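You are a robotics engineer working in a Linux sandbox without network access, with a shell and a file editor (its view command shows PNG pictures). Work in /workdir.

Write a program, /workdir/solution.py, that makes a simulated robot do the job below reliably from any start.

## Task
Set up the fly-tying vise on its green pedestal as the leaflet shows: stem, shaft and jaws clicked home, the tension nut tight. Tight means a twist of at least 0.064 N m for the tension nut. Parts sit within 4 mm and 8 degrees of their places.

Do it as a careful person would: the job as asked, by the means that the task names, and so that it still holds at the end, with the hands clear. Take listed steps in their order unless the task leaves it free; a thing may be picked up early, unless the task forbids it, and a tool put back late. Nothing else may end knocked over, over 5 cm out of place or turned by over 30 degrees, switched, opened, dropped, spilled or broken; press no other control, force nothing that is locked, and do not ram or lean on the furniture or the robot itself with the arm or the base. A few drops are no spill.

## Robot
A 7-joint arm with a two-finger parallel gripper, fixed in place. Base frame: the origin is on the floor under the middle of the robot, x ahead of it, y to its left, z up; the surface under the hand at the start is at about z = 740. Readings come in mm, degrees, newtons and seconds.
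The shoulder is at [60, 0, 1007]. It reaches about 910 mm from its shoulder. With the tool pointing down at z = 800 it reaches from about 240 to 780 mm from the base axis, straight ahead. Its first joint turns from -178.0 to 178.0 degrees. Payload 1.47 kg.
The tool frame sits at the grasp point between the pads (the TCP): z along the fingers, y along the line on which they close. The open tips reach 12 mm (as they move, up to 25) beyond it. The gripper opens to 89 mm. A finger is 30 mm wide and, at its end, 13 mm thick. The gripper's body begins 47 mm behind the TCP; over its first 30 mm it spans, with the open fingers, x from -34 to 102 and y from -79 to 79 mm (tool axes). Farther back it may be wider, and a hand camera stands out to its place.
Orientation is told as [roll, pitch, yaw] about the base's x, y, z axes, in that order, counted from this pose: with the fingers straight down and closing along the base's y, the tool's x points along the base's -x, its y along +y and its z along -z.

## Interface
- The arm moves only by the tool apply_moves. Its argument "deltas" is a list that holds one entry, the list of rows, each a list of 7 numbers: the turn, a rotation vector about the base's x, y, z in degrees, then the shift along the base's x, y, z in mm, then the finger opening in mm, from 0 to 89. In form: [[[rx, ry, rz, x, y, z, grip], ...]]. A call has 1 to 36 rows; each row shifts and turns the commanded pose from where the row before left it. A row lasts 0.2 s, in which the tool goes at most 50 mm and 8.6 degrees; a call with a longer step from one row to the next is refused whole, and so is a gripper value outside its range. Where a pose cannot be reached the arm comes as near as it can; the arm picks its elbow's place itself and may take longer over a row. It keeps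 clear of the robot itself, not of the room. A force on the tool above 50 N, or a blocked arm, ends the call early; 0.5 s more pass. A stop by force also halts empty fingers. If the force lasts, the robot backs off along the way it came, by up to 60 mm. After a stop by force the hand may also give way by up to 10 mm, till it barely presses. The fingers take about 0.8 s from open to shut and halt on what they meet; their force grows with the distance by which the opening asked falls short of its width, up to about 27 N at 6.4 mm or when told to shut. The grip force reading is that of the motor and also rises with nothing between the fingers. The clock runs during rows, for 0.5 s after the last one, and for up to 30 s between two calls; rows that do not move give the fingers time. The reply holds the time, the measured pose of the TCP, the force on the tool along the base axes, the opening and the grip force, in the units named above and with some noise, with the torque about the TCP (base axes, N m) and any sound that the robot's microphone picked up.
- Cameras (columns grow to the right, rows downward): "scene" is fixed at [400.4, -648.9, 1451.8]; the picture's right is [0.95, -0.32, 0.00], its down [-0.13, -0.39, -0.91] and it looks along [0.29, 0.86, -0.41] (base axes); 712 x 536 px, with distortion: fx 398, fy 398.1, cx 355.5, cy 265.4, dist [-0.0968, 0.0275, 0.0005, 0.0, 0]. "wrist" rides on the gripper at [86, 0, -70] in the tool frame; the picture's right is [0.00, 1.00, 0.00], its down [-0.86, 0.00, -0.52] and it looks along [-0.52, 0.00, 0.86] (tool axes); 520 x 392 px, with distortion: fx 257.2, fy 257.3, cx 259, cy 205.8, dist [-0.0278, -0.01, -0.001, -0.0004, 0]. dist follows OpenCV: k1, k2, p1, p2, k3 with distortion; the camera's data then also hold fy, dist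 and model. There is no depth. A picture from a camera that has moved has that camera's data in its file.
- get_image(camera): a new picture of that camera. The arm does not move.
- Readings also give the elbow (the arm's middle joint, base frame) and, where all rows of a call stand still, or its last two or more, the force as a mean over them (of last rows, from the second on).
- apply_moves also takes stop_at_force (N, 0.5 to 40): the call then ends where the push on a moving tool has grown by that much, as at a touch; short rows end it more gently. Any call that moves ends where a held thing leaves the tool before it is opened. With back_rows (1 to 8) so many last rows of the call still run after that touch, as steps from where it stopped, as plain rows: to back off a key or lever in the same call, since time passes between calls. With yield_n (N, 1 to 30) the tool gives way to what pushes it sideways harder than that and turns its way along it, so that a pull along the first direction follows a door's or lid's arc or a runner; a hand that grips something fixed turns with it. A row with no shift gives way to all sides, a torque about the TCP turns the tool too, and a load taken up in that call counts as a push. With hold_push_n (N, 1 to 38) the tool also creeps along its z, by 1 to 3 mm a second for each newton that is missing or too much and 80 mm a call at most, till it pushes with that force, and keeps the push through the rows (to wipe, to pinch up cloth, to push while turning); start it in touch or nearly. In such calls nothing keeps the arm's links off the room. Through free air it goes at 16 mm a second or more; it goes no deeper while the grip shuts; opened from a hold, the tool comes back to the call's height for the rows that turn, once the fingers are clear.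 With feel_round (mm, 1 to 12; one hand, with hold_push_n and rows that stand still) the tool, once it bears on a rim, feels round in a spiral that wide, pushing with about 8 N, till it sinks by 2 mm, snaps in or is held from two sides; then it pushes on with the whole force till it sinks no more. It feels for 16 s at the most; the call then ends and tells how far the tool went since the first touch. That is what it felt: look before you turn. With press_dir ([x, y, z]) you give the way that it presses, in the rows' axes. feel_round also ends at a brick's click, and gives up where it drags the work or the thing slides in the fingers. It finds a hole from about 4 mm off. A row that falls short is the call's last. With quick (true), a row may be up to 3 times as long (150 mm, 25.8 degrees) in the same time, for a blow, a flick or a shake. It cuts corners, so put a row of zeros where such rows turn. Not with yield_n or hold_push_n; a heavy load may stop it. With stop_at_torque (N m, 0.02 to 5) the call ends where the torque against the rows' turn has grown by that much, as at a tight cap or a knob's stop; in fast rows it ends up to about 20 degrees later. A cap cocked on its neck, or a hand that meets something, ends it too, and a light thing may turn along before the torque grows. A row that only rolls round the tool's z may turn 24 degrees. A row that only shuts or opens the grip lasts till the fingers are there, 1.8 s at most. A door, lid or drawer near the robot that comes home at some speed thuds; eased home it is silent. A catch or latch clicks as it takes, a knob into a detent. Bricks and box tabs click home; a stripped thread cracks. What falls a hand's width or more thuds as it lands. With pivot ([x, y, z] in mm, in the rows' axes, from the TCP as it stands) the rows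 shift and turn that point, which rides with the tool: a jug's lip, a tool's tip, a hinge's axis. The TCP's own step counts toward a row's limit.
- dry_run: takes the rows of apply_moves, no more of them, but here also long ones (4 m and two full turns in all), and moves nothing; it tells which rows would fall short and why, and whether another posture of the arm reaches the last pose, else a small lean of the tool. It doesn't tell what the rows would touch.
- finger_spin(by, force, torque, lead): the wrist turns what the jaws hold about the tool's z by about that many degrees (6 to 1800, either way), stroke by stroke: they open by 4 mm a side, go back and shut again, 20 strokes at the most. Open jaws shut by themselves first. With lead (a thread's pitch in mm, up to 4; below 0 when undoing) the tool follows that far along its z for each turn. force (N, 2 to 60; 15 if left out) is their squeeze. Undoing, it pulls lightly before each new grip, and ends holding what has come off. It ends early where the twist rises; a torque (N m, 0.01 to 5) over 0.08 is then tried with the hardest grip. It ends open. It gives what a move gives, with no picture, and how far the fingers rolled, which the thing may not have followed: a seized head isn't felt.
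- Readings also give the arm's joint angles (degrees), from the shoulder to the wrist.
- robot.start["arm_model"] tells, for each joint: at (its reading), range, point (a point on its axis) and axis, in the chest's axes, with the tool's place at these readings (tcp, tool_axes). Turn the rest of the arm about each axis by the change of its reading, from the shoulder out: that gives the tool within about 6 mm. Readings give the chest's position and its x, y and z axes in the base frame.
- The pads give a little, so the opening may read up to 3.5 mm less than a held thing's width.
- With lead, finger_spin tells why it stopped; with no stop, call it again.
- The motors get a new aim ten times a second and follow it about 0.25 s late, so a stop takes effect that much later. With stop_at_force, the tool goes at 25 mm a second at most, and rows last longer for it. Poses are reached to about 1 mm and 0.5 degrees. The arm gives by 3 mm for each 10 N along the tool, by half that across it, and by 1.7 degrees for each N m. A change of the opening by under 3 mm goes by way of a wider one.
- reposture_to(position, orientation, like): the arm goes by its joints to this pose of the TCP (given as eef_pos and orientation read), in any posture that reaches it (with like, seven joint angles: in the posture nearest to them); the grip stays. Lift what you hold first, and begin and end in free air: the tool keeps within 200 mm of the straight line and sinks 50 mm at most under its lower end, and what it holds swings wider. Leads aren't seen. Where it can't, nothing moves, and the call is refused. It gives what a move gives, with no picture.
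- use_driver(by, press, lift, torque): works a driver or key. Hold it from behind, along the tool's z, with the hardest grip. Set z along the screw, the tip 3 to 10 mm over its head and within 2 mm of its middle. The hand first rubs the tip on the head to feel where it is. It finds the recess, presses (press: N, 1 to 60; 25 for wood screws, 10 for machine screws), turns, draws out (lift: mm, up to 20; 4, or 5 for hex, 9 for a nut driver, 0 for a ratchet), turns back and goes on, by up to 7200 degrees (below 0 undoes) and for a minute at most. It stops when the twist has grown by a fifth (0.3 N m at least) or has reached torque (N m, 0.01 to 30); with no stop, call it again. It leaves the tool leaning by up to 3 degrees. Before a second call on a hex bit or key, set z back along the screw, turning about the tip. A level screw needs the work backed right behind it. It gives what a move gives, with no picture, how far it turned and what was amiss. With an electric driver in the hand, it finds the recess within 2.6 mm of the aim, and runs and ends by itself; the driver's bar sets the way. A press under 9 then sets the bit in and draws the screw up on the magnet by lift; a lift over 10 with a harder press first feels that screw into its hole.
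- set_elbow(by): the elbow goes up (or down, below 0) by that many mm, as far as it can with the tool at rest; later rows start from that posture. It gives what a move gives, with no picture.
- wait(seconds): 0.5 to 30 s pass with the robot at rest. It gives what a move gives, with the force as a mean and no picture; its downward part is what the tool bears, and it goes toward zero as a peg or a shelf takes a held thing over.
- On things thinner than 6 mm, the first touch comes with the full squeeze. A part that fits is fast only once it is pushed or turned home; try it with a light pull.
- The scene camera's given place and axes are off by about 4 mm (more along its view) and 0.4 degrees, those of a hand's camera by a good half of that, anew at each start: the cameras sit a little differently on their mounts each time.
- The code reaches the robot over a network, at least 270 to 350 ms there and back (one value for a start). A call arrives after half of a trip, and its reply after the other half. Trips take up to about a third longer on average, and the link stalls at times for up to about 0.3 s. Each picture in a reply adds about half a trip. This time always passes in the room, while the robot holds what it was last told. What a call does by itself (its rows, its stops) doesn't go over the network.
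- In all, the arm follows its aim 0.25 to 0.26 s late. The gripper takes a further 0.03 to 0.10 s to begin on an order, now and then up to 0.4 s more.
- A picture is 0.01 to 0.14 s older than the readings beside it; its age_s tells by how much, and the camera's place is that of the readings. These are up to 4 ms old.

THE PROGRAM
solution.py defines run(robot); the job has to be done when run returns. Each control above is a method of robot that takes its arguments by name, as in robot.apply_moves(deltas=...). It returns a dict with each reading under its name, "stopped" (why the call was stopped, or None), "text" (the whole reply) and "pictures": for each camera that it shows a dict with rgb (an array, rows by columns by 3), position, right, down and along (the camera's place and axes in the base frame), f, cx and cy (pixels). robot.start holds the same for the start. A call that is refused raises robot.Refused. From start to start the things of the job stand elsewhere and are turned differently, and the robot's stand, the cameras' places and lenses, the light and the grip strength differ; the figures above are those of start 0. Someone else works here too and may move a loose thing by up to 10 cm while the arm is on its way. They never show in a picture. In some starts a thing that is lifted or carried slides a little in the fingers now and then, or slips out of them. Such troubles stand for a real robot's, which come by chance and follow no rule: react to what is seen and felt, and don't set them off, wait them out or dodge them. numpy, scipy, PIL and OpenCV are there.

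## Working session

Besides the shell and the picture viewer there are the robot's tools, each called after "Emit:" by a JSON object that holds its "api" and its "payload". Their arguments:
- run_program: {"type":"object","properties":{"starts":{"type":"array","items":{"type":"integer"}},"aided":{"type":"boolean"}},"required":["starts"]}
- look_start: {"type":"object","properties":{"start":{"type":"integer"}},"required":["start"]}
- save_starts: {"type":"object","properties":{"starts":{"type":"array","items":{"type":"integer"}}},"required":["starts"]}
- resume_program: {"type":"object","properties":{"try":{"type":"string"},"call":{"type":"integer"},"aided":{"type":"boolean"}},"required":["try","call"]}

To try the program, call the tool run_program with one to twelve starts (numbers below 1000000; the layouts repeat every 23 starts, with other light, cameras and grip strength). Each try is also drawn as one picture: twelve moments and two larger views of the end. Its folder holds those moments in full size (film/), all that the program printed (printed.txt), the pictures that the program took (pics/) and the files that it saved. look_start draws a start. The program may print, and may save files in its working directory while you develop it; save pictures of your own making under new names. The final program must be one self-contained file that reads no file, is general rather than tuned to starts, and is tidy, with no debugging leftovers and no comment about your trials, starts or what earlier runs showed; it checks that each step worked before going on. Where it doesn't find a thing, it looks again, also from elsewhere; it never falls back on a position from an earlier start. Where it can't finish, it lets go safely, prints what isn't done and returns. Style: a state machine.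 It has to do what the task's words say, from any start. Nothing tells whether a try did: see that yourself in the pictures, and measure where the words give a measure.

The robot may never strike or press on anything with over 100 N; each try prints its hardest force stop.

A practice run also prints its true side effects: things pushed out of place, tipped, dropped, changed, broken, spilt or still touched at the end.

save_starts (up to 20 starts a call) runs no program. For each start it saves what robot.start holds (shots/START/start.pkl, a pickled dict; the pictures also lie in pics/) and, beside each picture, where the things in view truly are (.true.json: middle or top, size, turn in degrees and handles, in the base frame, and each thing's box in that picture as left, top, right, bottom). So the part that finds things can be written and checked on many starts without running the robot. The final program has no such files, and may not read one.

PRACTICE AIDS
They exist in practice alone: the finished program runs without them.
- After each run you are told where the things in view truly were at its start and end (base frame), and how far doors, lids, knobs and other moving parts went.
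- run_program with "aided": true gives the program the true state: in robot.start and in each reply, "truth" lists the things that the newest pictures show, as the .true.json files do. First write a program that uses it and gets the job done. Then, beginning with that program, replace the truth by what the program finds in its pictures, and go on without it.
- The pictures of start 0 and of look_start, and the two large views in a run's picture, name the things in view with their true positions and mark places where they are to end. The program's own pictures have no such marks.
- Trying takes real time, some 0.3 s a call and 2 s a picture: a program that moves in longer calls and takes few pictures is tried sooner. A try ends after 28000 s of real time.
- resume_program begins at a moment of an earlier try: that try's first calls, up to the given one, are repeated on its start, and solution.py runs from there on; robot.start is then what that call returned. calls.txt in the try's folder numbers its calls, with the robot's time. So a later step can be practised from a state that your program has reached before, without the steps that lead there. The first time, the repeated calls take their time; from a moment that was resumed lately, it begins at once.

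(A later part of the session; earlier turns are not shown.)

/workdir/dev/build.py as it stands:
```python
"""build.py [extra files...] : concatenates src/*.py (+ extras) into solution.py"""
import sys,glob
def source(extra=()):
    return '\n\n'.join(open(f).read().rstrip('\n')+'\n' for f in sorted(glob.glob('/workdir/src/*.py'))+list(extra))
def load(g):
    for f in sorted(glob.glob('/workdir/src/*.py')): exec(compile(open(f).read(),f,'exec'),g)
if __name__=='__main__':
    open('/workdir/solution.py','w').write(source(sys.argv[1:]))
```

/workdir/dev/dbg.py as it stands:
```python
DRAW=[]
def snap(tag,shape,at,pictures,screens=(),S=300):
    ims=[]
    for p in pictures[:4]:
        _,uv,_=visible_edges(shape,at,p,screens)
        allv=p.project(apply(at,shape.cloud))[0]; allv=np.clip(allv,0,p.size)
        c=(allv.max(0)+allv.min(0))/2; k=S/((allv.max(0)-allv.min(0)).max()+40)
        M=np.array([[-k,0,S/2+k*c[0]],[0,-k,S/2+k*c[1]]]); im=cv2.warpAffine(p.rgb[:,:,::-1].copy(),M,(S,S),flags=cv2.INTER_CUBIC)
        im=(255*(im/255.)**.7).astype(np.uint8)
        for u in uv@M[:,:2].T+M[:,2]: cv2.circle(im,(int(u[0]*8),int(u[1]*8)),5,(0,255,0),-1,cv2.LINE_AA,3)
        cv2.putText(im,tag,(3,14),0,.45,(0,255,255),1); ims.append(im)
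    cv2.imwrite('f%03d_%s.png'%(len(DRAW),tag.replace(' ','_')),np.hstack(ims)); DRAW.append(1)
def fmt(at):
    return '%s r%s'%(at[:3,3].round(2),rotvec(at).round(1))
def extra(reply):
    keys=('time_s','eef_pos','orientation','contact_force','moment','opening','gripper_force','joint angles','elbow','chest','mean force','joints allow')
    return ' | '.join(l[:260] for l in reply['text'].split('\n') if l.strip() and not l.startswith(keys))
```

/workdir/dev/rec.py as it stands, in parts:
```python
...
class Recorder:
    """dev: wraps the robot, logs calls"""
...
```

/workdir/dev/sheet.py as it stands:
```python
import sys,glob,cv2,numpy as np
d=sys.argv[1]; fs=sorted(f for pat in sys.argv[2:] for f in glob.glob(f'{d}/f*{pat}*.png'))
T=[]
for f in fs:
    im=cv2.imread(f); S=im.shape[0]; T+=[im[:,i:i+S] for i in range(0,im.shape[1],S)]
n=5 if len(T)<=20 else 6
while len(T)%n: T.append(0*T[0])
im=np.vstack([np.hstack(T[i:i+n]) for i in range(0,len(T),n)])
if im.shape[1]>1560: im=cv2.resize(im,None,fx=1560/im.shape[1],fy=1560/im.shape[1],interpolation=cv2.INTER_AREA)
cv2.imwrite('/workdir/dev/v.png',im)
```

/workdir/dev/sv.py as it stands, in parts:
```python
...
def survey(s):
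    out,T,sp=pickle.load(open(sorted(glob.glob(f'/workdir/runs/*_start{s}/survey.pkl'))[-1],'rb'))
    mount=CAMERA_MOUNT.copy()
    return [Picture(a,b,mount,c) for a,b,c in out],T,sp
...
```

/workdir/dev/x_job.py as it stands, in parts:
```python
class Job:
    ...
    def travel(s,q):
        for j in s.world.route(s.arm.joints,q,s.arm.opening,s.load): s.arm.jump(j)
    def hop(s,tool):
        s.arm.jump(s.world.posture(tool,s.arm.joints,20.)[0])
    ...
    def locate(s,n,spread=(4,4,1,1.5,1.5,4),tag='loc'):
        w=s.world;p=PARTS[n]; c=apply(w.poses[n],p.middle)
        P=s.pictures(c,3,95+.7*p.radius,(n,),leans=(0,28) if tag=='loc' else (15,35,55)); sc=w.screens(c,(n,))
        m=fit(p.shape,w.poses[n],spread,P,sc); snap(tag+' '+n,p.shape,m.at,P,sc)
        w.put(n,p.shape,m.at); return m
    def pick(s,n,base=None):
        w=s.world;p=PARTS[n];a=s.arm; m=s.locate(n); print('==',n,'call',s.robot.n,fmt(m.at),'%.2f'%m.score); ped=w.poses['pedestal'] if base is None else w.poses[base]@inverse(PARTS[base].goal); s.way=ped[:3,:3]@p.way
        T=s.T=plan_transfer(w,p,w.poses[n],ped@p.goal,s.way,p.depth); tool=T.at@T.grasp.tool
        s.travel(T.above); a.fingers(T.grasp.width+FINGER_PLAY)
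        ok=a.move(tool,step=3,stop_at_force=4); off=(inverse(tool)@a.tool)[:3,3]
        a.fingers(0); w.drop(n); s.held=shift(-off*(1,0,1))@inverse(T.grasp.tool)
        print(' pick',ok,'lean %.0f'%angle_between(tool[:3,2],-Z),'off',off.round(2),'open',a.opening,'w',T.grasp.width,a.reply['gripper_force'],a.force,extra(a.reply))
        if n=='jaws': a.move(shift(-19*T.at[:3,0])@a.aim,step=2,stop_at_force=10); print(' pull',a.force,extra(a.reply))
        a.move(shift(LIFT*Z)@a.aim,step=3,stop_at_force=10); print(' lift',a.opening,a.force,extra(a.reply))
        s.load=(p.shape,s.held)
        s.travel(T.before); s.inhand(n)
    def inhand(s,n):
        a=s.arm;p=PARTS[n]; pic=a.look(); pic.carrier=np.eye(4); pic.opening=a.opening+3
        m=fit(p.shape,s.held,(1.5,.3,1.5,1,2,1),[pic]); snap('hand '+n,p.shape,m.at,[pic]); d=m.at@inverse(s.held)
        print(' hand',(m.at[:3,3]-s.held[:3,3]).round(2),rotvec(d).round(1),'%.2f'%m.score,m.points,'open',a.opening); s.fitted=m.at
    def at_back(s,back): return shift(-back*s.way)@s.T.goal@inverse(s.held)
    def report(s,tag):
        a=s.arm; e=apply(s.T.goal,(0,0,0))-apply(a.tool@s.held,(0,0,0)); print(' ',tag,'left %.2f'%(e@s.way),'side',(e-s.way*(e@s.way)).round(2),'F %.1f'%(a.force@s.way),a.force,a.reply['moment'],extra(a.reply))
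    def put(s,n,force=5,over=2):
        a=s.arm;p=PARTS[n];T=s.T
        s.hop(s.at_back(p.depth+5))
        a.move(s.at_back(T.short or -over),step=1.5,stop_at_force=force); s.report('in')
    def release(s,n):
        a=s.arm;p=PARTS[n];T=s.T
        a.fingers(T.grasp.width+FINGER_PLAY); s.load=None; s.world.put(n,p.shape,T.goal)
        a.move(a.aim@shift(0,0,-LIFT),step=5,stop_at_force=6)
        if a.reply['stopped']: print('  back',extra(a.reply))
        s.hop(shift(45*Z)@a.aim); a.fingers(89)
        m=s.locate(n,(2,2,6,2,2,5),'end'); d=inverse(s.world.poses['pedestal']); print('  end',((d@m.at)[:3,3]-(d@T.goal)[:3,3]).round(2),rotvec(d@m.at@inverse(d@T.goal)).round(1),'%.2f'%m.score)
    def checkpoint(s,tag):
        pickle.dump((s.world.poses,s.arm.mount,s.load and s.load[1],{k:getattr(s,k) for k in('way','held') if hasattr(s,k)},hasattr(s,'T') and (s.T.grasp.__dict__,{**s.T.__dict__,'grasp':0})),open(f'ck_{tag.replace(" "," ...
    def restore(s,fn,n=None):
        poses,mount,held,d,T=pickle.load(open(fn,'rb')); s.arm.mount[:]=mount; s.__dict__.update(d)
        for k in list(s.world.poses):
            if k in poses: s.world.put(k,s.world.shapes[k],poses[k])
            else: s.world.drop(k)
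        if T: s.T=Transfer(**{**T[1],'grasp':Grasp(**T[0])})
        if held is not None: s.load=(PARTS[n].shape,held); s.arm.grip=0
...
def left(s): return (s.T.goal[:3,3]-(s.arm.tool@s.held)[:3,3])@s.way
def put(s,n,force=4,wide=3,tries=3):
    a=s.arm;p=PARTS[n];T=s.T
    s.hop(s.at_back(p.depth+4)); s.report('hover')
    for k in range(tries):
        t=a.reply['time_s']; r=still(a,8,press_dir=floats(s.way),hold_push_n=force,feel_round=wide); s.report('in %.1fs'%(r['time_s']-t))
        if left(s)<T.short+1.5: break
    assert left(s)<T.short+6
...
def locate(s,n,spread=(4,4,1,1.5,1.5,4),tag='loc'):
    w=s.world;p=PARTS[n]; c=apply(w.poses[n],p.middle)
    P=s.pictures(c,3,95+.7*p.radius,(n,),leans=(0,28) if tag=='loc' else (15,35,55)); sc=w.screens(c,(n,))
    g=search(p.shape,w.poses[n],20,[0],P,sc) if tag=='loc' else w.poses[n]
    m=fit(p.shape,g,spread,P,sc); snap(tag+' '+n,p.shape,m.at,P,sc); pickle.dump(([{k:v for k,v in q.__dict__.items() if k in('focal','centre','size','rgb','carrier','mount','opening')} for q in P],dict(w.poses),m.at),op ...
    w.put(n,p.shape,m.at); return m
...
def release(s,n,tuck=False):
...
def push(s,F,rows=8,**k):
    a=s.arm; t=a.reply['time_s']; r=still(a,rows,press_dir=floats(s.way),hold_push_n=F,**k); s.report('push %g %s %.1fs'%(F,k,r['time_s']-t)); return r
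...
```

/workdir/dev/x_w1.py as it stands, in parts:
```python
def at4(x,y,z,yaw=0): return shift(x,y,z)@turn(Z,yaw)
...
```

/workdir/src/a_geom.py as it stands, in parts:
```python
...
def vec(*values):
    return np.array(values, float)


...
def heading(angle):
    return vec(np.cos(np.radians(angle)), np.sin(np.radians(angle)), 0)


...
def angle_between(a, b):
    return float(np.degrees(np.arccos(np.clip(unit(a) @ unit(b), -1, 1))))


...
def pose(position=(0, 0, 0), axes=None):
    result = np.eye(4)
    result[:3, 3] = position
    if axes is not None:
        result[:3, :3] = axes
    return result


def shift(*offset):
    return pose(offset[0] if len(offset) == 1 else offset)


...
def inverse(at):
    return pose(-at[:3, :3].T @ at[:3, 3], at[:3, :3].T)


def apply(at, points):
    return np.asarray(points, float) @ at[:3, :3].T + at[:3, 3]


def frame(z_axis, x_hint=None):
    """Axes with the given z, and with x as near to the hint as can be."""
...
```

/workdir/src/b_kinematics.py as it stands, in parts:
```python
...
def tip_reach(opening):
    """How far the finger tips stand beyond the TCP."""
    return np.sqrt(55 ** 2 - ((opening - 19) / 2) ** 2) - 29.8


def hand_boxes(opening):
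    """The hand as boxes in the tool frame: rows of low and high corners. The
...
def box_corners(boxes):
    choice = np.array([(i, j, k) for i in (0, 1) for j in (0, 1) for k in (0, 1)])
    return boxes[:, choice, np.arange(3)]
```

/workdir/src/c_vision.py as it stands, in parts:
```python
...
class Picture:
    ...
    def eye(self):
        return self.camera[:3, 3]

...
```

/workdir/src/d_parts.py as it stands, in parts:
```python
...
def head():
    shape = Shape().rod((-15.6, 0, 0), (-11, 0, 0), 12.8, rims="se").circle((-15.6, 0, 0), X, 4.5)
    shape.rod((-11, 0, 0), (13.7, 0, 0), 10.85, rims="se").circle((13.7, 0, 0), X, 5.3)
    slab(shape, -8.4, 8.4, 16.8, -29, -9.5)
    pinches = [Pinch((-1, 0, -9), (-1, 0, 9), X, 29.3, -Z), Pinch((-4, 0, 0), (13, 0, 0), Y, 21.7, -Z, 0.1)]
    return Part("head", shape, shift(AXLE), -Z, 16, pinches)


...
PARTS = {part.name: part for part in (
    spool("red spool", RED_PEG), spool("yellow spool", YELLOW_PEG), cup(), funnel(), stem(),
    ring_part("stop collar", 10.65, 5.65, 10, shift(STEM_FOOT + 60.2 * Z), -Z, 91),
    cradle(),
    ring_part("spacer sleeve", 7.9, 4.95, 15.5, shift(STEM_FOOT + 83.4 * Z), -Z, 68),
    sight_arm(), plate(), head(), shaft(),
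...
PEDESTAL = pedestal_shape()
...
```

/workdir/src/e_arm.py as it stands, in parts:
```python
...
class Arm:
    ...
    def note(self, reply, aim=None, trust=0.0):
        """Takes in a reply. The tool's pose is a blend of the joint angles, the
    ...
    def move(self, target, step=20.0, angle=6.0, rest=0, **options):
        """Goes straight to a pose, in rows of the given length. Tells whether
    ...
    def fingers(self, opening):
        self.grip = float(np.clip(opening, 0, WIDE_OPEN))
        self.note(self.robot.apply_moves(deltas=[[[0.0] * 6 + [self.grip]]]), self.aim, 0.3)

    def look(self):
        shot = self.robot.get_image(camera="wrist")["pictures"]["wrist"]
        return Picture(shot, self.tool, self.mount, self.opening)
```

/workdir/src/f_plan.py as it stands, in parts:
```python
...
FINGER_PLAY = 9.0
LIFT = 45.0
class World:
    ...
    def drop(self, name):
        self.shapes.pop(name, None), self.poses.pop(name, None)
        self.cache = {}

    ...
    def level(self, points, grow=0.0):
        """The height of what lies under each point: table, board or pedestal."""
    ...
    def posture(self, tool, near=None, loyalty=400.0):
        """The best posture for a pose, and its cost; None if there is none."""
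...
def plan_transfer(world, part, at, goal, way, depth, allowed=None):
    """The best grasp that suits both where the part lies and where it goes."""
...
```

```bash
cd /workdir && sed -n '/^53[5-9]/,/^541/p' runs/025_start1/log.txt | cut -c1-330; python dev/sheet.py runs/025_start1 loc_w; python - <<'E'
import sys; sys.path.insert(0,'/workdir/dev')
import pickle,numpy as np
for s in range(12):
    T=pickle.load(open(f'/workdir/runs/014_start{s}/survey.pkl','rb'))[1]
    for t in T:
        if 'washer' in t['name'] or 'crank' in t['name']: print(s,{k:v for k,v in t.items() if k!='box'})
E
```

```text
535 repos {'p': [710.8, 33.0, 809.9]} t 1024.3 [710.6, 33.3, 809.8] [-16.3, -3.7, 123.0] F [1.1, 0.1, 0.6] [0.02, 0.0, 0.01] op 88.5 
536 repos {'p': [687.0, -0.5, 818.9]} t 1026.8 [687.7, -0.7, 818.0] [0.5, 0.2, -149.8] F [-0.5, 0.7, -0.8] [-0.02, -0.02, 0.01] op 88.5 
537 apply {'sum': [0.0, 0.0, 0.0, 0.0, 0.0, 0.0], 'n': 1, 'grip': 28.6} t 1028.5 [687.7, -0.7, 818.1] [0.5, 0.2, -149.9] F [0.4, 0.1, 0.0] [-0.02, 0.01, -0.01] op 28.5 
538 apply {'stop_at_force': 4, 'sum': [-0.0, 0.0, 0.0, 0.3, -0.2, -45.0], 'n': 16, 'grip': 28.6} t 1032.6 [687.8, 0.6, 774.8] [0.5, 0.2, -149.9] F [0.0, 0.1, 0.1] [0.0, 0.01, -0.01] op 28.5 
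539 apply {'sum': [0.0, 0.0, 0.0, 0.0, 0.0, 0.0], 'n': 1, 'grip': 0.0} t 1034.0 [687.9, 0.6, 775.3] [0.5, 0.2, -149.9] F [1.1, 0.7, 0.7] [0.0, -0.01, 0.0] op 19.7 
540 apply {'stop_at_force': 10, 'sum': [0.0, 0.0, 0.0, 0.0, 0.0, 45.0], 'n': 16, 'grip': 0.0} t 1035.2 [686.8, 0.2, 774.8] [0.5, 0.1, -149.9] F [0.1, -1.6, 0.6] [0.0, 0.0, -0.02] op 0.1 stopped in row 1: the force on the tool changed by as much as was asked; the commanded pose now lies on the row's line, as far along as the tool
541 repos {'p': [583.8, 53.8, 927.5]} t 1037.5 [583.8, 55.4, 926.5] [-27.4, -2.3, 171.3] F [0.3, 0.7, -1.2] [-0.01, 0.01, 0.05] op 0.1 
0 {'name': 'friction washer', 'centre': [570.0, 426.0, 742.0], 'size': [18.0, 18.0, 4.0], 'yaw': 97.0, 'tilt': 0, 'foot_top_z': [740.0, 744.0]}
0 {'name': 'crank handle', 'centre': [363.0, 230.0, 746.0], 'size': [18.0, 77.0, 13.0], 'yaw': 40.0, 'tilt': 1, 'foot_top_z': [739.0, 753.0]}
1 {'name': 'friction washer', 'centre': [687.0, -1.0, 750.0], 'size': [18.0, 18.0, 4.0], 'yaw': 45.0, 'tilt': 0, 'foot_top_z': [748.0, 752.0]}
1 {'name': 'crank handle', 'centre': [632.0, -114.0, 752.0], 'size': [18.0, 77.0, 13.0], 'yaw': 85.0, 'tilt': 4, 'foot_top_z': [743.0, 760.0]}
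2 {'name': 'friction washer', 'centre': [452.0, -328.0, 750.0], 'size': [18.0, 18.0, 4.0], 'yaw': -66.0, 'tilt': 0, 'foot_top_z': [748.0, 752.0]}
2 {'name': 'crank handle', 'centre': [298.0, -375.0, 754.0], 'size': [18.0, 77.0, 13.0], 'yaw': -168.0, 'tilt': 1, 'foot_top_z': [747.0, 761.0]}
3 {'name': 'friction washer', 'centre': [696.0, -51.0, 750.0], 'size': [18.0, 18.0, 4.0], 'yaw': 148.0, 'tilt': 0, 'foot_top_z': [748.0, 752.0]}
3 {'name': 'crank handle', 'centre': [750.0, 197.0, 750.0], 'size': [18.0, 77.0, 13.0], 'yaw': 103.0, 'tilt': 8, 'foot_top_z': [739.0, 762.0]}
4 {'name': 'friction washer', 'centre': [772.0, 166.0, 750.0], 'size': [18.0, 18.0, 4.0], 'yaw': -8.0, 'tilt': 0, 'foot_top_z': [748.0, 752.0]}
4 {'name': 'crank handle', 'centre': [492.0, 100.0, 746.0], 'size': [18.0, 77.0, 13.0], 'yaw': 65.0, 'tilt': 1, 'foot_top_z': [739.0, 753.0]}
5 {'name': 'friction washer', 'centre': [590.0, 297.0, 750.0], 'size': [18.0, 18.0, 4.0], 'yaw': 158.0, 'tilt': 0, 'foot_top_z': [748.0, 752.0]}
5 {'name': 'crank handle', 'centre': [722.0, 106.0, 751.0], 'size': [18.0, 77.0, 13.0], 'yaw': -153.0, 'tilt': 4, 'foot_top_z': [742.0, 761.0]}
6 {'name': 'friction washer', 'centre': [286.0, 242.0, 742.0], 'size': [18.0, 18.0, 4.0], 'yaw': -140.0, 'tilt': 0, 'foot_top_z': [740.0, 744.0]}
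6 {'name': 'crank handle', 'centre': [436.0, 153.0, 746.0], 'size': [18.0, 77.0, 13.0], 'yaw': 103.0, 'tilt': 1, 'foot_top_z': [739.0, 753.0]}
7 {'name': 'friction washer', 'centre': [484.0, 22.0, 754.0], 'size': [18.0, 18.0, 4.0], 'yaw': -150.0, 'tilt': 25, 'foot_top_z': [747.0, 760.0]}
7 {'name': 'crank handle', 'centre': [478.0, -57.0, 746.0], 'size': [18.0, 77.0, 13.0], 'yaw': 44.0, 'tilt': 1, 'foot_top_z': [739.0, 753.0]}
8 {'name': 'crank handle', 'centre': [667.0, 4.0, 754.0], 'size': [18.0, 77.0, 13.0], 'yaw': -6.0, 'tilt': 1, 'foot_top_z': [747.0, 761.0]}
8 {'name': 'friction washer', 'centre': [723.0, 223.0, 742.0], 'size': [18.0, 18.0, 4.0], 'yaw': -85.0, 'tilt': 0, 'foot_top_z': [740.0, 744.0]}
9 {'name': 'friction washer', 'centre': [455.0, 288.0, 742.0], 'size': [18.0, 18.0, 4.0], 'yaw': -120.0, 'tilt': 0, 'foot_top_z': [740.0, 744.0]}
9 {'name': 'crank handle', 'centre': [763.0, 149.0, 750.0], 'size': [18.0, 77.0, 13.0], 'yaw': -17.0, 'tilt': 8, 'foot_top_z': [739.0, 762.0]}
10 {'name': 'friction washer', 'centre': [558.0, -343.0, 750.0], 'size': [18.0, 18.0, 4.0], 'yaw': -32.0, 'tilt': 0, 'foot_top_z': [748.0, 752.0]}
10 {'name': 'crank handle', 'centre': [294.0, -174.0, 746.0], 'size': [18.0, 77.0, 13.0], 'yaw': -58.0, 'tilt': 1, 'foot_top_z': [739.0, 753.0]}
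11 {'name': 'friction washer', 'centre': [409.0, 10.0, 742.0], 'size': [18.0, 18.0, 4.0], 'yaw': -38.0, 'tilt': 0, 'foot_top_z': [740.0, 744.0]}
11 {'name': 'crank handle', 'centre': [353.0, 154.0, 746.0], 'size': [18.0, 77.0, 13.0], 'yaw': -77.0, 'tilt': 1, 'foot_top_z': [739.0, 753.0]}
```

View /workdir/dev/v.png

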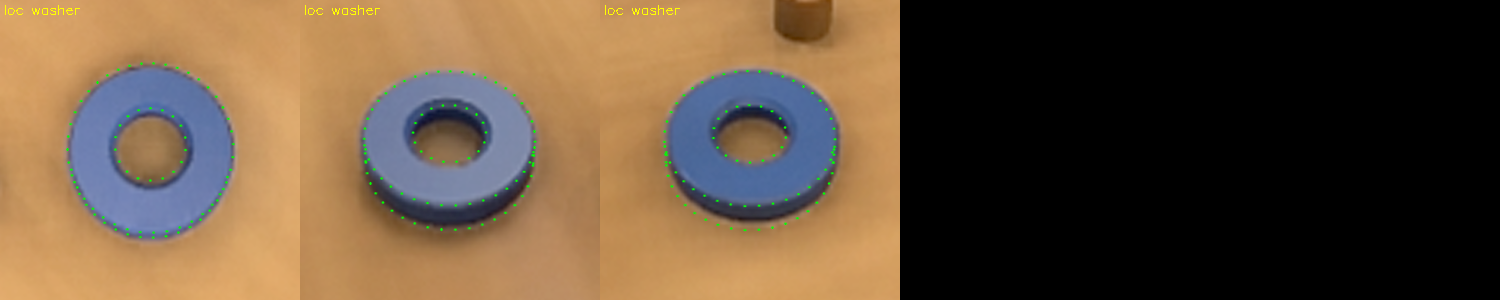

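```bash
cd /workdir && cat > dev/x_run.py <<'E'
BASE=513
def run(robot):
    np.set_printoptions(suppress=True,linewidth=200)
    R=Recorder(robot); J=Job(R); J.restore('/workdir/runs/024_start1/ck_shaft.pkl'); a=J.arm; w=J.world
    n='washer'; p=PARTS[n]; c=vec(687.3,-.9,748)
    down=lambda z,yaw:pose(c*(1,1,0)+z*Z,frame(-Z,heading(yaw)))
    J.travel(w.posture(down(830,0))[0])
    for yaw,grip,up in ((0,16,0),(15,0,0),(30,0,0),(8,0,.7),(22,16,1.5),(22,0,1.5)):
        a.fingers(28); J.hop(down(748+25+8,yaw)); a.move(shift(-12*Z)@a.aim,step=.7,stop_at_force=2); z=a.tool[2,3]; f=a.force
        if up: J.hop(shift(up*Z)@a.aim)
        a.fingers(grip); o=a.opening; print(yaw,grip,up,'touch z %.2f'%z,f,'closed z %.2f'%a.tool[2,3],o,a.reply['gripper_force'],a.force)
        a.move(shift(20*Z)@a.aim,step=2,stop_at_force=10); print('   lifted',a.opening,a.reply['gripper_force'],extra(a.reply))
        if grip: a.fingers(0); print('   tight',a.opening)
        pic=a.look(); T=[t for t in R.last if 'washer' in t['name']]; print('   ',T and (T[0]['centre'],T[0]['tilt']),'tool',a.tool[:3,3].round(1))
        if a.opening<10: break
        a.move(shift(-24*Z)@a.aim,step=1,stop_at_force=2); a.fingers(28); a.move(shift(25*Z)@a.aim); a.look(); T=[t for t in R.last if 'washer' in t['name']]; print('   ',T and (T[0]['centre'],T[0]['tilt']))
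        c=vec(*T[0]['centre'])
E
python dev/build.py dev/rec.py dev/dbg.py dev/x_w1.py dev/x_job.py dev/x_run.py
```

```text
(no output)
```

Emit:
{"api": "resume_program", "payload": {"try": "024_start1", "call": 513, "aided": true}}

```text
start 1: the program ran to its end; ended at 1087 s after 55 calls; force stops 0; side effects: none; picture: runs/026_start1/film.png
truly, at the start (base frame, mm): vise pedestal middle [545.0, 237.0, 759.0], turned -135.0 degrees; thread spool middle [175.0, 629.0, 754.0], turned -150.0 degrees; thread spool middle [109.0, 578.0, 754.0], turned -67.0 degrees; stacker cup middle [696.0, 139.0, 764.0], turned 168.0 degrees; stacker funnel middle [463.0, 118.0, 758.0], turned 6.0 degrees; stop collar middle [60.0, 395.0, 745.0], turned -35.0 degrees; bobbin cradle middle [341.0, 209.0, 784.0], turned -32.0 degrees; spacer sleeve middle [382.0, 302.0, 748.0], turned 158.0 degrees; sight plate arm middle [401.0, 468.0, 756.0], turned -174.0 degrees; sight plate middle [303.0, 535.0, 779.0], turned -46.0 degrees; vise head middle [647.0, 148.0, 769.0], turned -134.0 degrees; friction washer middle [687.0, -1.0, 750.0], turned 45.0 degrees; crank handle middle [632.0, -114.0, 752.0], turned 85.0 degrees; vise stem middle [243.0, 582.0, 824.0], turned -46.0 degrees; rotary shaft middle [740.0, 58.0, 770.0], turned -134.0 degrees; tension nut middle [597.0, 22.0, 761.0], turned -44.0 degrees
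truly, at the end (base frame, mm): vise pedestal middle [543.0, 238.0, 759.0], turned -104.0 degrees; thread spool middle [516.0, 267.0, 770.0], turned -163.0 degrees; thread spool middle [507.0, 229.0, 770.0], turned -94.0 degrees; stacker cup middle [527.0, 306.0, 772.0], turned -133.0 degrees; stacker funnel middle [527.0, 306.0, 782.0], turned 51.0 degrees; stop collar middle [549.0, 185.0, 821.0], turned -109.0 degrees; bobbin cradle middle [567.0, 253.0, 869.0], turned -105.0 degrees; spacer sleeve middle [549.0, 185.0, 849.0], turned 111.0 degrees; sight plate arm middle [581.0, 234.0, 864.0], turned -103.0 degrees; sight plate middle [615.0, 273.0, 891.0], turned -103.0 degrees; vise head middle [549.0, 186.0, 912.0], turned 165.0 degrees; friction washer middle [686.0, 2.0, 750.0], turned 49.0 degrees; crank handle middle [632.0, -114.0, 752.0], turned 85.0 degrees; vise stem middle [549.0, 185.0, 832.0], turned -103.0 degrees; rotary shaft middle [551.0, 193.0, 905.0], turned 165.0 degrees; tension nut middle [596.0, 22.0, 761.0], turned -44.0 degrees
0 16 0 touch z 773.42 [0.2 0.3 0.5] closed z 773.46 18.7 7.9 [-0.05 -0.29  0.36]
   lifted 18.7 7.2 
   tight 18.7
    ([687.0, 0.0, 769.0], 0) tool [687.    0.3 791.8]
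    ([687.0, -1.0, 750.0], 0)
15 0 0 touch z 772.61 [ 0.3 -0.6  0.5] closed z 772.64 19.6 28.3 [0.08 0.19 0.21]
   lifted 19.6 28.0 
    ([687.0, -1.0, 769.0], 0) tool [687.1  -0.6 792.3]
    ([687.0, -1.0, 750.0], 0)
30 0 0 touch z 773.21 [ 0.9  0.2 -0.8] closed z 773.24 20.0 27.7 [0.05 0.21 0.55]
   lifted 20.0 27.3 
    ([686.0, -1.0, 770.0], 0) tool [687.1  -1.  793.7]
    ([687.0, -1.0, 750.0], 0)
8 0 0.7 touch z 772.65 [-0.1 -0.1  1.5] closed z 773.39 19.3 28.1 [-0.09 -0.13 -0.09]
   lifted 19.3 27.3 
    ([687.0, 0.0, 769.0], 0) tool [685.9  -1.  791.8]
    ([686.0, 0.0, 750.0], 0)
22 16 1.5 touch z 772.76 [ 0.2 -0.5  1. ] closed z 777.46 16.1 0.1 [-0.09 -0.03  1.  ]
   lifted 16.1 0.1 
   tight 0.0
    ([686.0, 2.0, 750.0], 0) tool [686.5   0.  796.5]
```

```bash
cat /workdir/runs/026_start1/printed.txt | cut -c1-250
```

```text
0 16 0 touch z 773.42 [0.2 0.3 0.5] closed z 773.46 18.7 7.9 [-0.05 -0.29  0.36]
   lifted 18.7 7.2 
   tight 18.7
    ([687.0, 0.0, 769.0], 0) tool [687.    0.3 791.8]
    ([687.0, -1.0, 750.0], 0)
15 0 0 touch z 772.61 [ 0.3 -0.6  0.5] closed z 772.64 19.6 28.3 [0.08 0.19 0.21]
   lifted 19.6 28.0 
    ([687.0, -1.0, 769.0], 0) tool [687.1  -0.6 792.3]
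    ([687.0, -1.0, 750.0], 0)
30 0 0 touch z 773.21 [ 0.9  0.2 -0.8] closed z 773.24 20.0 27.7 [0.05 0.21 0.55]
   lifted 20.0 27.3 
    ([686.0, -1.0, 770.0], 0) tool [687.1  -1.  793.7]
    ([687.0, -1.0, 750.0], 0)
8 0 0.7 touch z 772.65 [-0.1 -0.1  1.5] closed z 773.39 19.3 28.1 [-0.09 -0.13 -0.09]
   lifted 19.3 27.3 
    ([687.0, 0.0, 769.0], 0) tool [685.9  -1.  791.8]
    ([686.0, 0.0, 750.0], 0)
22 16 1.5 touch z 772.76 [ 0.2 -0.5  1. ] closed z 777.46 16.1 0.1 [-0.09 -0.03  1.  ]
   lifted 16.1 0.1 
   tight 0.0
    ([686.0, 2.0, 750.0], 0) tool [686.5   0.  796.5]
```

```bash
cd /workdir && tail -14 runs/026_start1/log.txt | cut -c1-300
```

```text
552 apply {'stop_at_force': 2, 'sum': [0.0, 0.0, 0.0, 0.0, 0.0, -12.0], 'n': 18, 'grip': 28.0} t 1058.8 [686.5, -0.2, 773.6] [-0.2, 0.2, -172.2] F [-0.1, -0.1, 1.5] [-0.02, -0.01, 0.01] op 27.5 stopped in row 16: the force on the tool changed by as much as was asked; the commanded pose now lies on t
553 repos {'p': [686.1, -0.5, 773.3]} t 1060.0 [686.6, -0.2, 773.7] [-0.2, 0.3, -172.2] F [0.7, -0.5, -0.9] [0.0, 0.01, -0.01] op 27.5 
554 apply {'sum': [0.0, 0.0, 0.0, 0.0, 0.0, 0.0], 'n': 1, 'grip': 0.0} t 1061.2 [685.9, -0.6, 773.6] [-0.2, 0.3, -172.2] F [0.0, 0.2, 0.1] [-0.02, 0.0, 0.0] op 19.3 
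555 apply {'stop_at_force': 10, 'sum': [0.0, 0.0, 0.0, 0.0, 0.0, 20.0], 'n': 11, 'grip': 0.0} t 1064.2 [686.5, -0.9, 792.0] [-0.2, 0.3, -172.2] F [0.1, 0.1, 0.0] [0.0, 0.0, -0.07] op 19.3 
557 apply {'stop_at_force': 2, 'sum': [0.0, 0.0, 0.0, 0.0, 0.0, -24.0], 'n': 25, 'grip': 0.0} t 1070.2 [686.3, 1.1, 773.4] [-0.2, 0.3, -172.2] F [-0.3, 0.2, 0.7] [0.04, -0.02, -0.01] op 19.3 stopped in row 23: the force on the tool changed by as much as was asked; the commanded pose now lies on the 
558 apply {'sum': [0.0, 0.0, 0.0, 0.0, 0.0, 0.0], 'n': 1, 'grip': 28.0} t 1071.5 [686.3, 1.1, 773.3] [-0.2, 0.2, -172.2] F [-0.3, -0.2, -0.3] [-0.03, 0.0, -0.03] op 27.8 
559 apply {'sum': [0.0, 0.0, 0.0, 0.0, 0.0, 25.0], 'n': 2, 'grip': 28.0} t 1072.7 [685.7, -0.5, 799.3] [-0.2, 0.3, -172.2] F [0.4, 0.6, -0.7] [-0.02, -0.01, 0.0] op 27.8 
561 apply {'sum': [0.0, 0.0, 0.0, 0.0, 0.0, 0.0], 'n': 1, 'grip': 28.0} t 1074.3 [685.6, -0.5, 799.0] [-0.2, 0.3, -172.2] F [0.0, 0.4, 0.3] [0.01, 0.03, -0.03] op 27.8 
562 repos {'p': [686.0, 0.0, 781.0]} t 1075.7 [685.9, -0.2, 781.7] [-0.1, 0.0, -158.1] F [-0.7, 0.1, 0.1] [0.01, 0.0, -0.01] op 27.8 
563 apply {'stop_at_force': 2, 'sum': [0.0, 0.0, 0.0, 0.0, 0.0, -12.0], 'n': 18, 'grip': 28.0} t 1079.7 [685.7, 0.2, 772.5] [-0.1, 0.0, -158.1] F [0.2, -0.5, 1.0] [0.0, 0.0, 0.04] op 27.8 stopped in row 16: the force on the tool changed by as much as was asked; the commanded pose now lies on the row
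564 repos {'p': [685.7, -0.2, 774.3]} t 1080.7 [685.8, -0.2, 774.2] [-0.1, 0.0, -158.1] F [0.9, -0.9, 0.4] [0.01, -0.01, 0.06] op 27.8 
565 apply {'sum': [0.0, 0.0, 0.0, 0.0, 0.0, 0.0], 'n': 1, 'grip': 16.0} t 1082.3 [686.1, 0.3, 777.7] [-0.1, 0.0, -158.1] F [0.0, -0.7, 0.4] [0.01, 0.03, -0.03] op 16.1 stopped in row 1: the held thing left the tool; the commanded pose is now the measured one
566 apply {'stop_at_force': 10, 'sum': [0.0, 0.0, 0.0, 0.0, 0.0, 20.0], 'n': 11, 'grip': 16.0} t 1085.4 [687.0, -0.3, 796.7] [-0.1, 0.0, -158.1] F [0.1, 0.2, 0.9] [-0.02, -0.02, -0.05] op 16.1 
567 apply {'sum': [0.0, 0.0, 0.0, 0.0, 0.0, 0.0], 'n': 1, 'grip': 0.0} t 1086.6 [687.0, -0.3, 796.6] [-0.1, 0.0, -158.1] F [0.3, 0.3, -0.2] [-0.04, -0.02, 0.0] op 0.0 
```

```bash
cd /workdir
cat >> dev/x_job.py <<'E'
def pick(s,n,base=None,allowed=None,go=True):
    w=s.world;p=PARTS[n];a=s.arm; m=s.locate(n); print('==',n,'call',s.robot.n,fmt(m.at),'%.2f'%m.score); ped=w.poses['pedestal'] if base is None else w.poses[base]@inverse(PARTS[base].goal); s.way=ped[:3,:3]@p.way
    if n=='washer': at=m.at.copy(); at[:3,:3]=np.eye(3); at[2,3]=748; w.put(n,p.shape,at)
    T=s.T=plan_transfer(w,p,w.poses[n],ped@p.goal,s.way,p.depth,allowed); tool=T.at@T.grasp.tool
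    s.travel(T.above); a.fingers(T.grasp.width+FINGER_PLAY)
    c=apply(tool,box_corners(hand_boxes(a.grip)[:4]).reshape(-1,3)); slack=(c[:,2]-w.level(c)).min()
    if slack<2.5:
        ok=a.move(tool@shift(0,0,-5),step=3,stop_at_force=4); ok=ok and not a.move(shift(-(slack+2)*Z)@tool,step=.7,stop_at_force=2)
    else: ok=a.move(tool,step=3,stop_at_force=4)
    off=(inverse(tool)@a.tool)[:3,3]
    a.fingers(0); w.drop(n); s.held=shift(-off*(1,0,1))@inverse(T.grasp.tool)
    print(' pick',ok,'slack %.1f'%slack,'lean %.0f'%angle_between(tool[:3,2],-Z),'off',off.round(2),'open',a.opening,'w',T.grasp.width,a.reply['gripper_force'],a.force,extra(a.reply))
    if n=='jaws': a.move(shift(-19*T.at[:3,0])@a.aim,step=2,stop_at_force=10); print(' pull',a.force,extra(a.reply))
    a.move(shift(LIFT*Z)@a.aim,step=3,stop_at_force=10); print(' lift',a.opening,a.force,extra(a.reply)); assert a.opening>T.grasp.width-4
    s.load=(p.shape,s.held)
    s.travel(T.before); s.inhand(n)
Job.pick=pick
E
cat > dev/x_run.py <<'E'
BASE=513
def run(robot):
    np.set_printoptions(suppress=True,linewidth=200)
    R=Recorder(robot); J=Job(R); J.restore('/workdir/runs/024_start1/ck_shaft.pkl'); a=J.arm; w=J.world
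    w.put('pedestal',PEDESTAL,at4(543.15,238.8,740,-103.8))
    for n in ('washer','crank'):
        p=PARTS[n]
        J.pick(n,'shaft'); J.checkpoint(n+'_held'); print(fmt(J.T.grasp.tool),a.joints)
        J.hop(J.at_back(p.depth+4)); J.report('hover')
        J.push(3,feel_round=3)
        if left(J)>1.5: J.push(3,12,yield_n=2)
        assert left(J)<3
        J.release(n); J.locate('shaft',(2,2,2,3,3,3),'end'); print('shaft',fmt(inverse(w.poses['pedestal']@PARTS['shaft'].goal)@w.poses['shaft'])); J.checkpoint(n)
E
python dev/build.py dev/rec.py dev/dbg.py dev/x_w1.py dev/x_job.py dev/x_run.py
```

```text
(no output)
```

Emit:
{"api": "resume_program", "payload": {"try": "024_start1", "call": 513, "aided": true}}

```text
start 1: the program ran to its end; ended at 1170 s after 87 calls; force stops 0; side effects: none; picture: runs/027_start1/film.png
truly, at the start (base frame, mm): vise pedestal middle [545.0, 237.0, 759.0], turned -135.0 degrees; thread spool middle [175.0, 629.0, 754.0], turned -150.0 degrees; thread spool middle [109.0, 578.0, 754.0], turned -67.0 degrees; stacker cup middle [696.0, 139.0, 764.0], turned 168.0 degrees; stacker funnel middle [463.0, 118.0, 758.0], turned 6.0 degrees; stop collar middle [60.0, 395.0, 745.0], turned -35.0 degrees; bobbin cradle middle [341.0, 209.0, 784.0], turned -32.0 degrees; spacer sleeve middle [382.0, 302.0, 748.0], turned 158.0 degrees; sight plate arm middle [401.0, 468.0, 756.0], turned -174.0 degrees; sight plate middle [303.0, 535.0, 779.0], turned -46.0 degrees; vise head middle [647.0, 148.0, 769.0], turned -134.0 degrees; friction washer middle [687.0, -1.0, 750.0], turned 45.0 degrees; crank handle middle [632.0, -114.0, 752.0], turned 85.0 degrees; vise stem middle [243.0, 582.0, 824.0],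 turned -46.0 degrees; rotary shaft middle [740.0, 58.0, 770.0], turned -134.0 degrees; tension nut middle [597.0, 22.0, 761.0], turned -44.0 degrees
truly, at the end (base frame, mm): vise pedestal middle [544.0, 238.0, 759.0], turned -103.0 degrees; thread spool middle [516.0, 267.0, 770.0], turned -163.0 degrees; thread spool middle [507.0, 228.0, 770.0], turned -94.0 degrees; stacker cup middle [527.0, 306.0, 772.0], turned -133.0 degrees; stacker funnel middle [527.0, 306.0, 782.0], turned 51.0 degrees; stop collar middle [550.0, 185.0, 821.0], turned -108.0 degrees; bobbin cradle middle [567.0, 253.0, 869.0], turned -104.0 degrees; spacer sleeve middle [550.0, 185.0, 849.0], turned 111.0 degrees; sight plate arm middle [582.0, 234.0, 864.0], turned -102.0 degrees; sight plate middle [615.0, 273.0, 891.0], turned -103.0 degrees; vise head middle [550.0, 186.0, 912.0], turned 166.0 degrees; friction washer middle [546.0, 170.0, 920.0], turned -14.0 degrees; crank handle middle [545.0, 163.0, 949.0], turned -14.0 degrees; vise stem middle [550.0, 185.0, 832.0], turned -103.0 degrees; rotary shaft middle [551.0, 193.0, 905.0], turned 166.0 degrees; tension nut middle [596.0, 22.0, 761.0], turned -44.0 degrees
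== washer call 11 [687.57  -1.39 748.2 ] r[-1.  -0.5  0. ] 0.68
 pick False slack 1.4 lean 0 off [-0.48  0.23  1.81] open 19.4 w 19.6 27.2 [-1.24 -0.09  3.78] 
 lift 19.4 [-1.  -0.2 -0.3] 
 hand [-0.56  0.03  1.27] [-0.   0.8 -0. ] 0.60 79 open 19.4
CK washer_held call 535
[ 0.   0.  26.4] r[180.   0.   0.] [ 18.6  28.1 -41.  131.4  96.2 107.  -32.1]
  hover left 25.86 side [ 0.12 -0.04 -0.26] F 0.2 [ 0.1  0.2 -0.2] [0.02, -0.01, 0.0] 
  push 3 {'feel_round': 3} 21.6s left 1.36 side [-2.74  0.82  1.67] F -2.3 [-0.71 -2.24  0.57] [0.0, 0.01, 0.01] the tool went since the first touch: [2.5, -0.7, -1.5]
  end [0.85 0.4  1.29] [-0.   0.5  2.6] 0.55
  true friction washer [ 66.4  18.2 180. ] model [ 65.7  18.  180. ] [18.0, 18.0, 4.0]
shaft [0.14 0.85 0.3 ] r[-0.6 -0.4  0.3]
CK washer call 556
== crank call 50 [ 660.41 -116.6   754.78] r[ -6.1   1.5 175. ] 0.62
 pick True slack 2.1 lean 4 off [0.43 0.54 2.3 ] open 18.0 w 17.8 28.3 [ 0.15 -0.1   0.06] 
 lift 18.0 [ 0.3  0.3 -0.2] 
 hand [ 0.6  -0.02  1.23] [0.2 0.8 0.2] 0.76 126 open 18.0
CK crank_held call 574
[ 0.   0.  21.7] r[  0. 180.   0.] [-57.7  30.7  41.1 128.1  74.   76.1  31.6]
  hover left 21.96 side [-0.1   0.02  0.04] F -0.4 [-0.2 -0.4 -0.9] [-0.02, 0.02, -0.03] 
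  push 3 {'feel_round': 3} 6.0s left 1.92 side [ 0.31 -0.07  0.59] F -1.1 [-0.27 -1.05  0.44] [0.0, 0.02, 0.01] the tool went since the first touch: [1.2, 8.5, 0.4] | stopped in row 8: it sank and bears again, or is held from two sides; the commanded pose is now the measured one
  push 3 {'yield_n': 2} 3.3s left 2.07 side [-0.61  0.15  0.28] F -2.8 [-1.4  -2.57  0.73] [0.0, -0.01, 0.0] 
  end [ 0.48  0.16 -0.15] [-0.6 -0.3 -1.1] 0.74
shaft [-0.34  1.   -0.28] r[-1.  -0.6  0.3]
CK crank call 600
```

```bash
cd /workdir; python dev/sheet.py runs/027_start1 _; head -12 runs/027_start1/printed.txt | cut -c1-300
```

```text
== washer call 11 [687.57  -1.39 748.2 ] r[-1.  -0.5  0. ] 0.68
 pick False slack 1.4 lean 0 off [-0.48  0.23  1.81] open 19.4 w 19.6 27.2 [-1.24 -0.09  3.78] 
 lift 19.4 [-1.  -0.2 -0.3] 
 hand [-0.56  0.03  1.27] [-0.   0.8 -0. ] 0.60 79 open 19.4
CK washer_held call 535
[ 0.   0.  26.4] r[180.   0.   0.] [ 18.6  28.1 -41.  131.4  96.2 107.  -32.1]
  hover left 25.86 side [ 0.12 -0.04 -0.26] F 0.2 [ 0.1  0.2 -0.2] [0.02, -0.01, 0.0] 
  push 3 {'feel_round': 3} 21.6s left 1.36 side [-2.74  0.82  1.67] F -2.3 [-0.71 -2.24  0.57] [0.0, 0.01, 0.01] the tool went since the first touch: [2.5, -0.7, -1.5]
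  end [0.85 0.4  1.29] [-0.   0.5  2.6] 0.55
  true friction washer [ 66.4  18.2 180. ] model [ 65.7  18.  180. ] [18.0, 18.0, 4.0]
shaft [0.14 0.85 0.3 ] r[-0.6 -0.4  0.3]
CK washer call 556
```

View /workdir/dev/v.png

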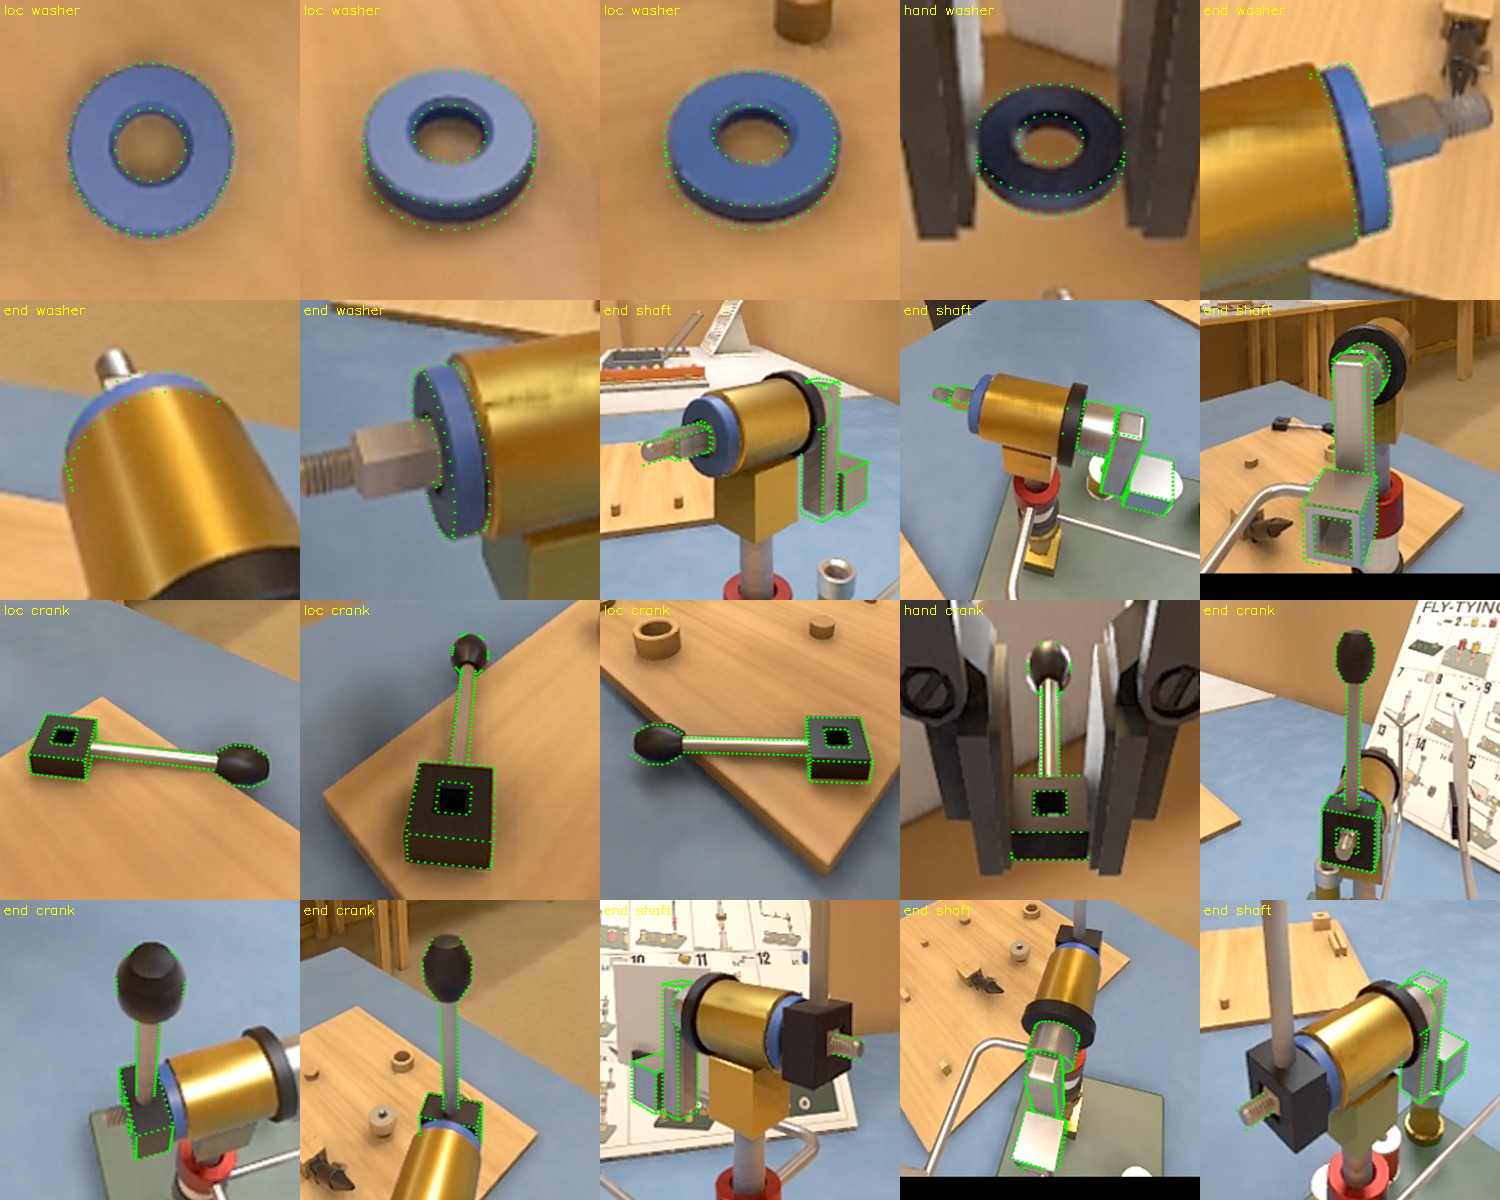

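```bash
cd /workdir
cat > dev/x_run.py <<'E'
BASE=600
def run(robot):
    np.set_printoptions(suppress=True,linewidth=200)
    R=Recorder(robot); J=Job(R); J.restore('/workdir/runs/027_start1/ck_crank.pkl'); a=J.arm; w=J.world
    n='tension nut'; p=PARTS[n]
    J.pick(n,'shaft',lambda g:-4<tip_reach(21.3)-g.tool[2,3]<-2); J.checkpoint(n+'_held'); print(fmt(J.T.grasp.tool),a.joints)
    J.hop(J.at_back(p.depth+4)); J.report('hover')
    J.push(3,12); J.checkpoint('touch'); print(a.reply['text'])
    for k in range(4):
        r=robot.finger_spin(by=360,force=15,torque=.075,lead=1); a.note(r); J.report('spin'); print(a.joints,a.opening,r['time_s'],{k:v for k,v in r.items() if k not in('text','pictures','truth','chest axes','chest position','elbow','joint angles')})
        a.look(); print([(t['name'],apply(inverse(w.poses['pedestal']),t['centre']).round(1),t['yaw'],t['tilt']) for t in R.last if t['name'] in('tension nut','crank handle','rotary shaft')])
        if r['stopped']: break
E
python dev/build.py dev/rec.py dev/dbg.py dev/x_w1.py dev/x_job.py dev/x_run.py
```

```text
(no output)
```

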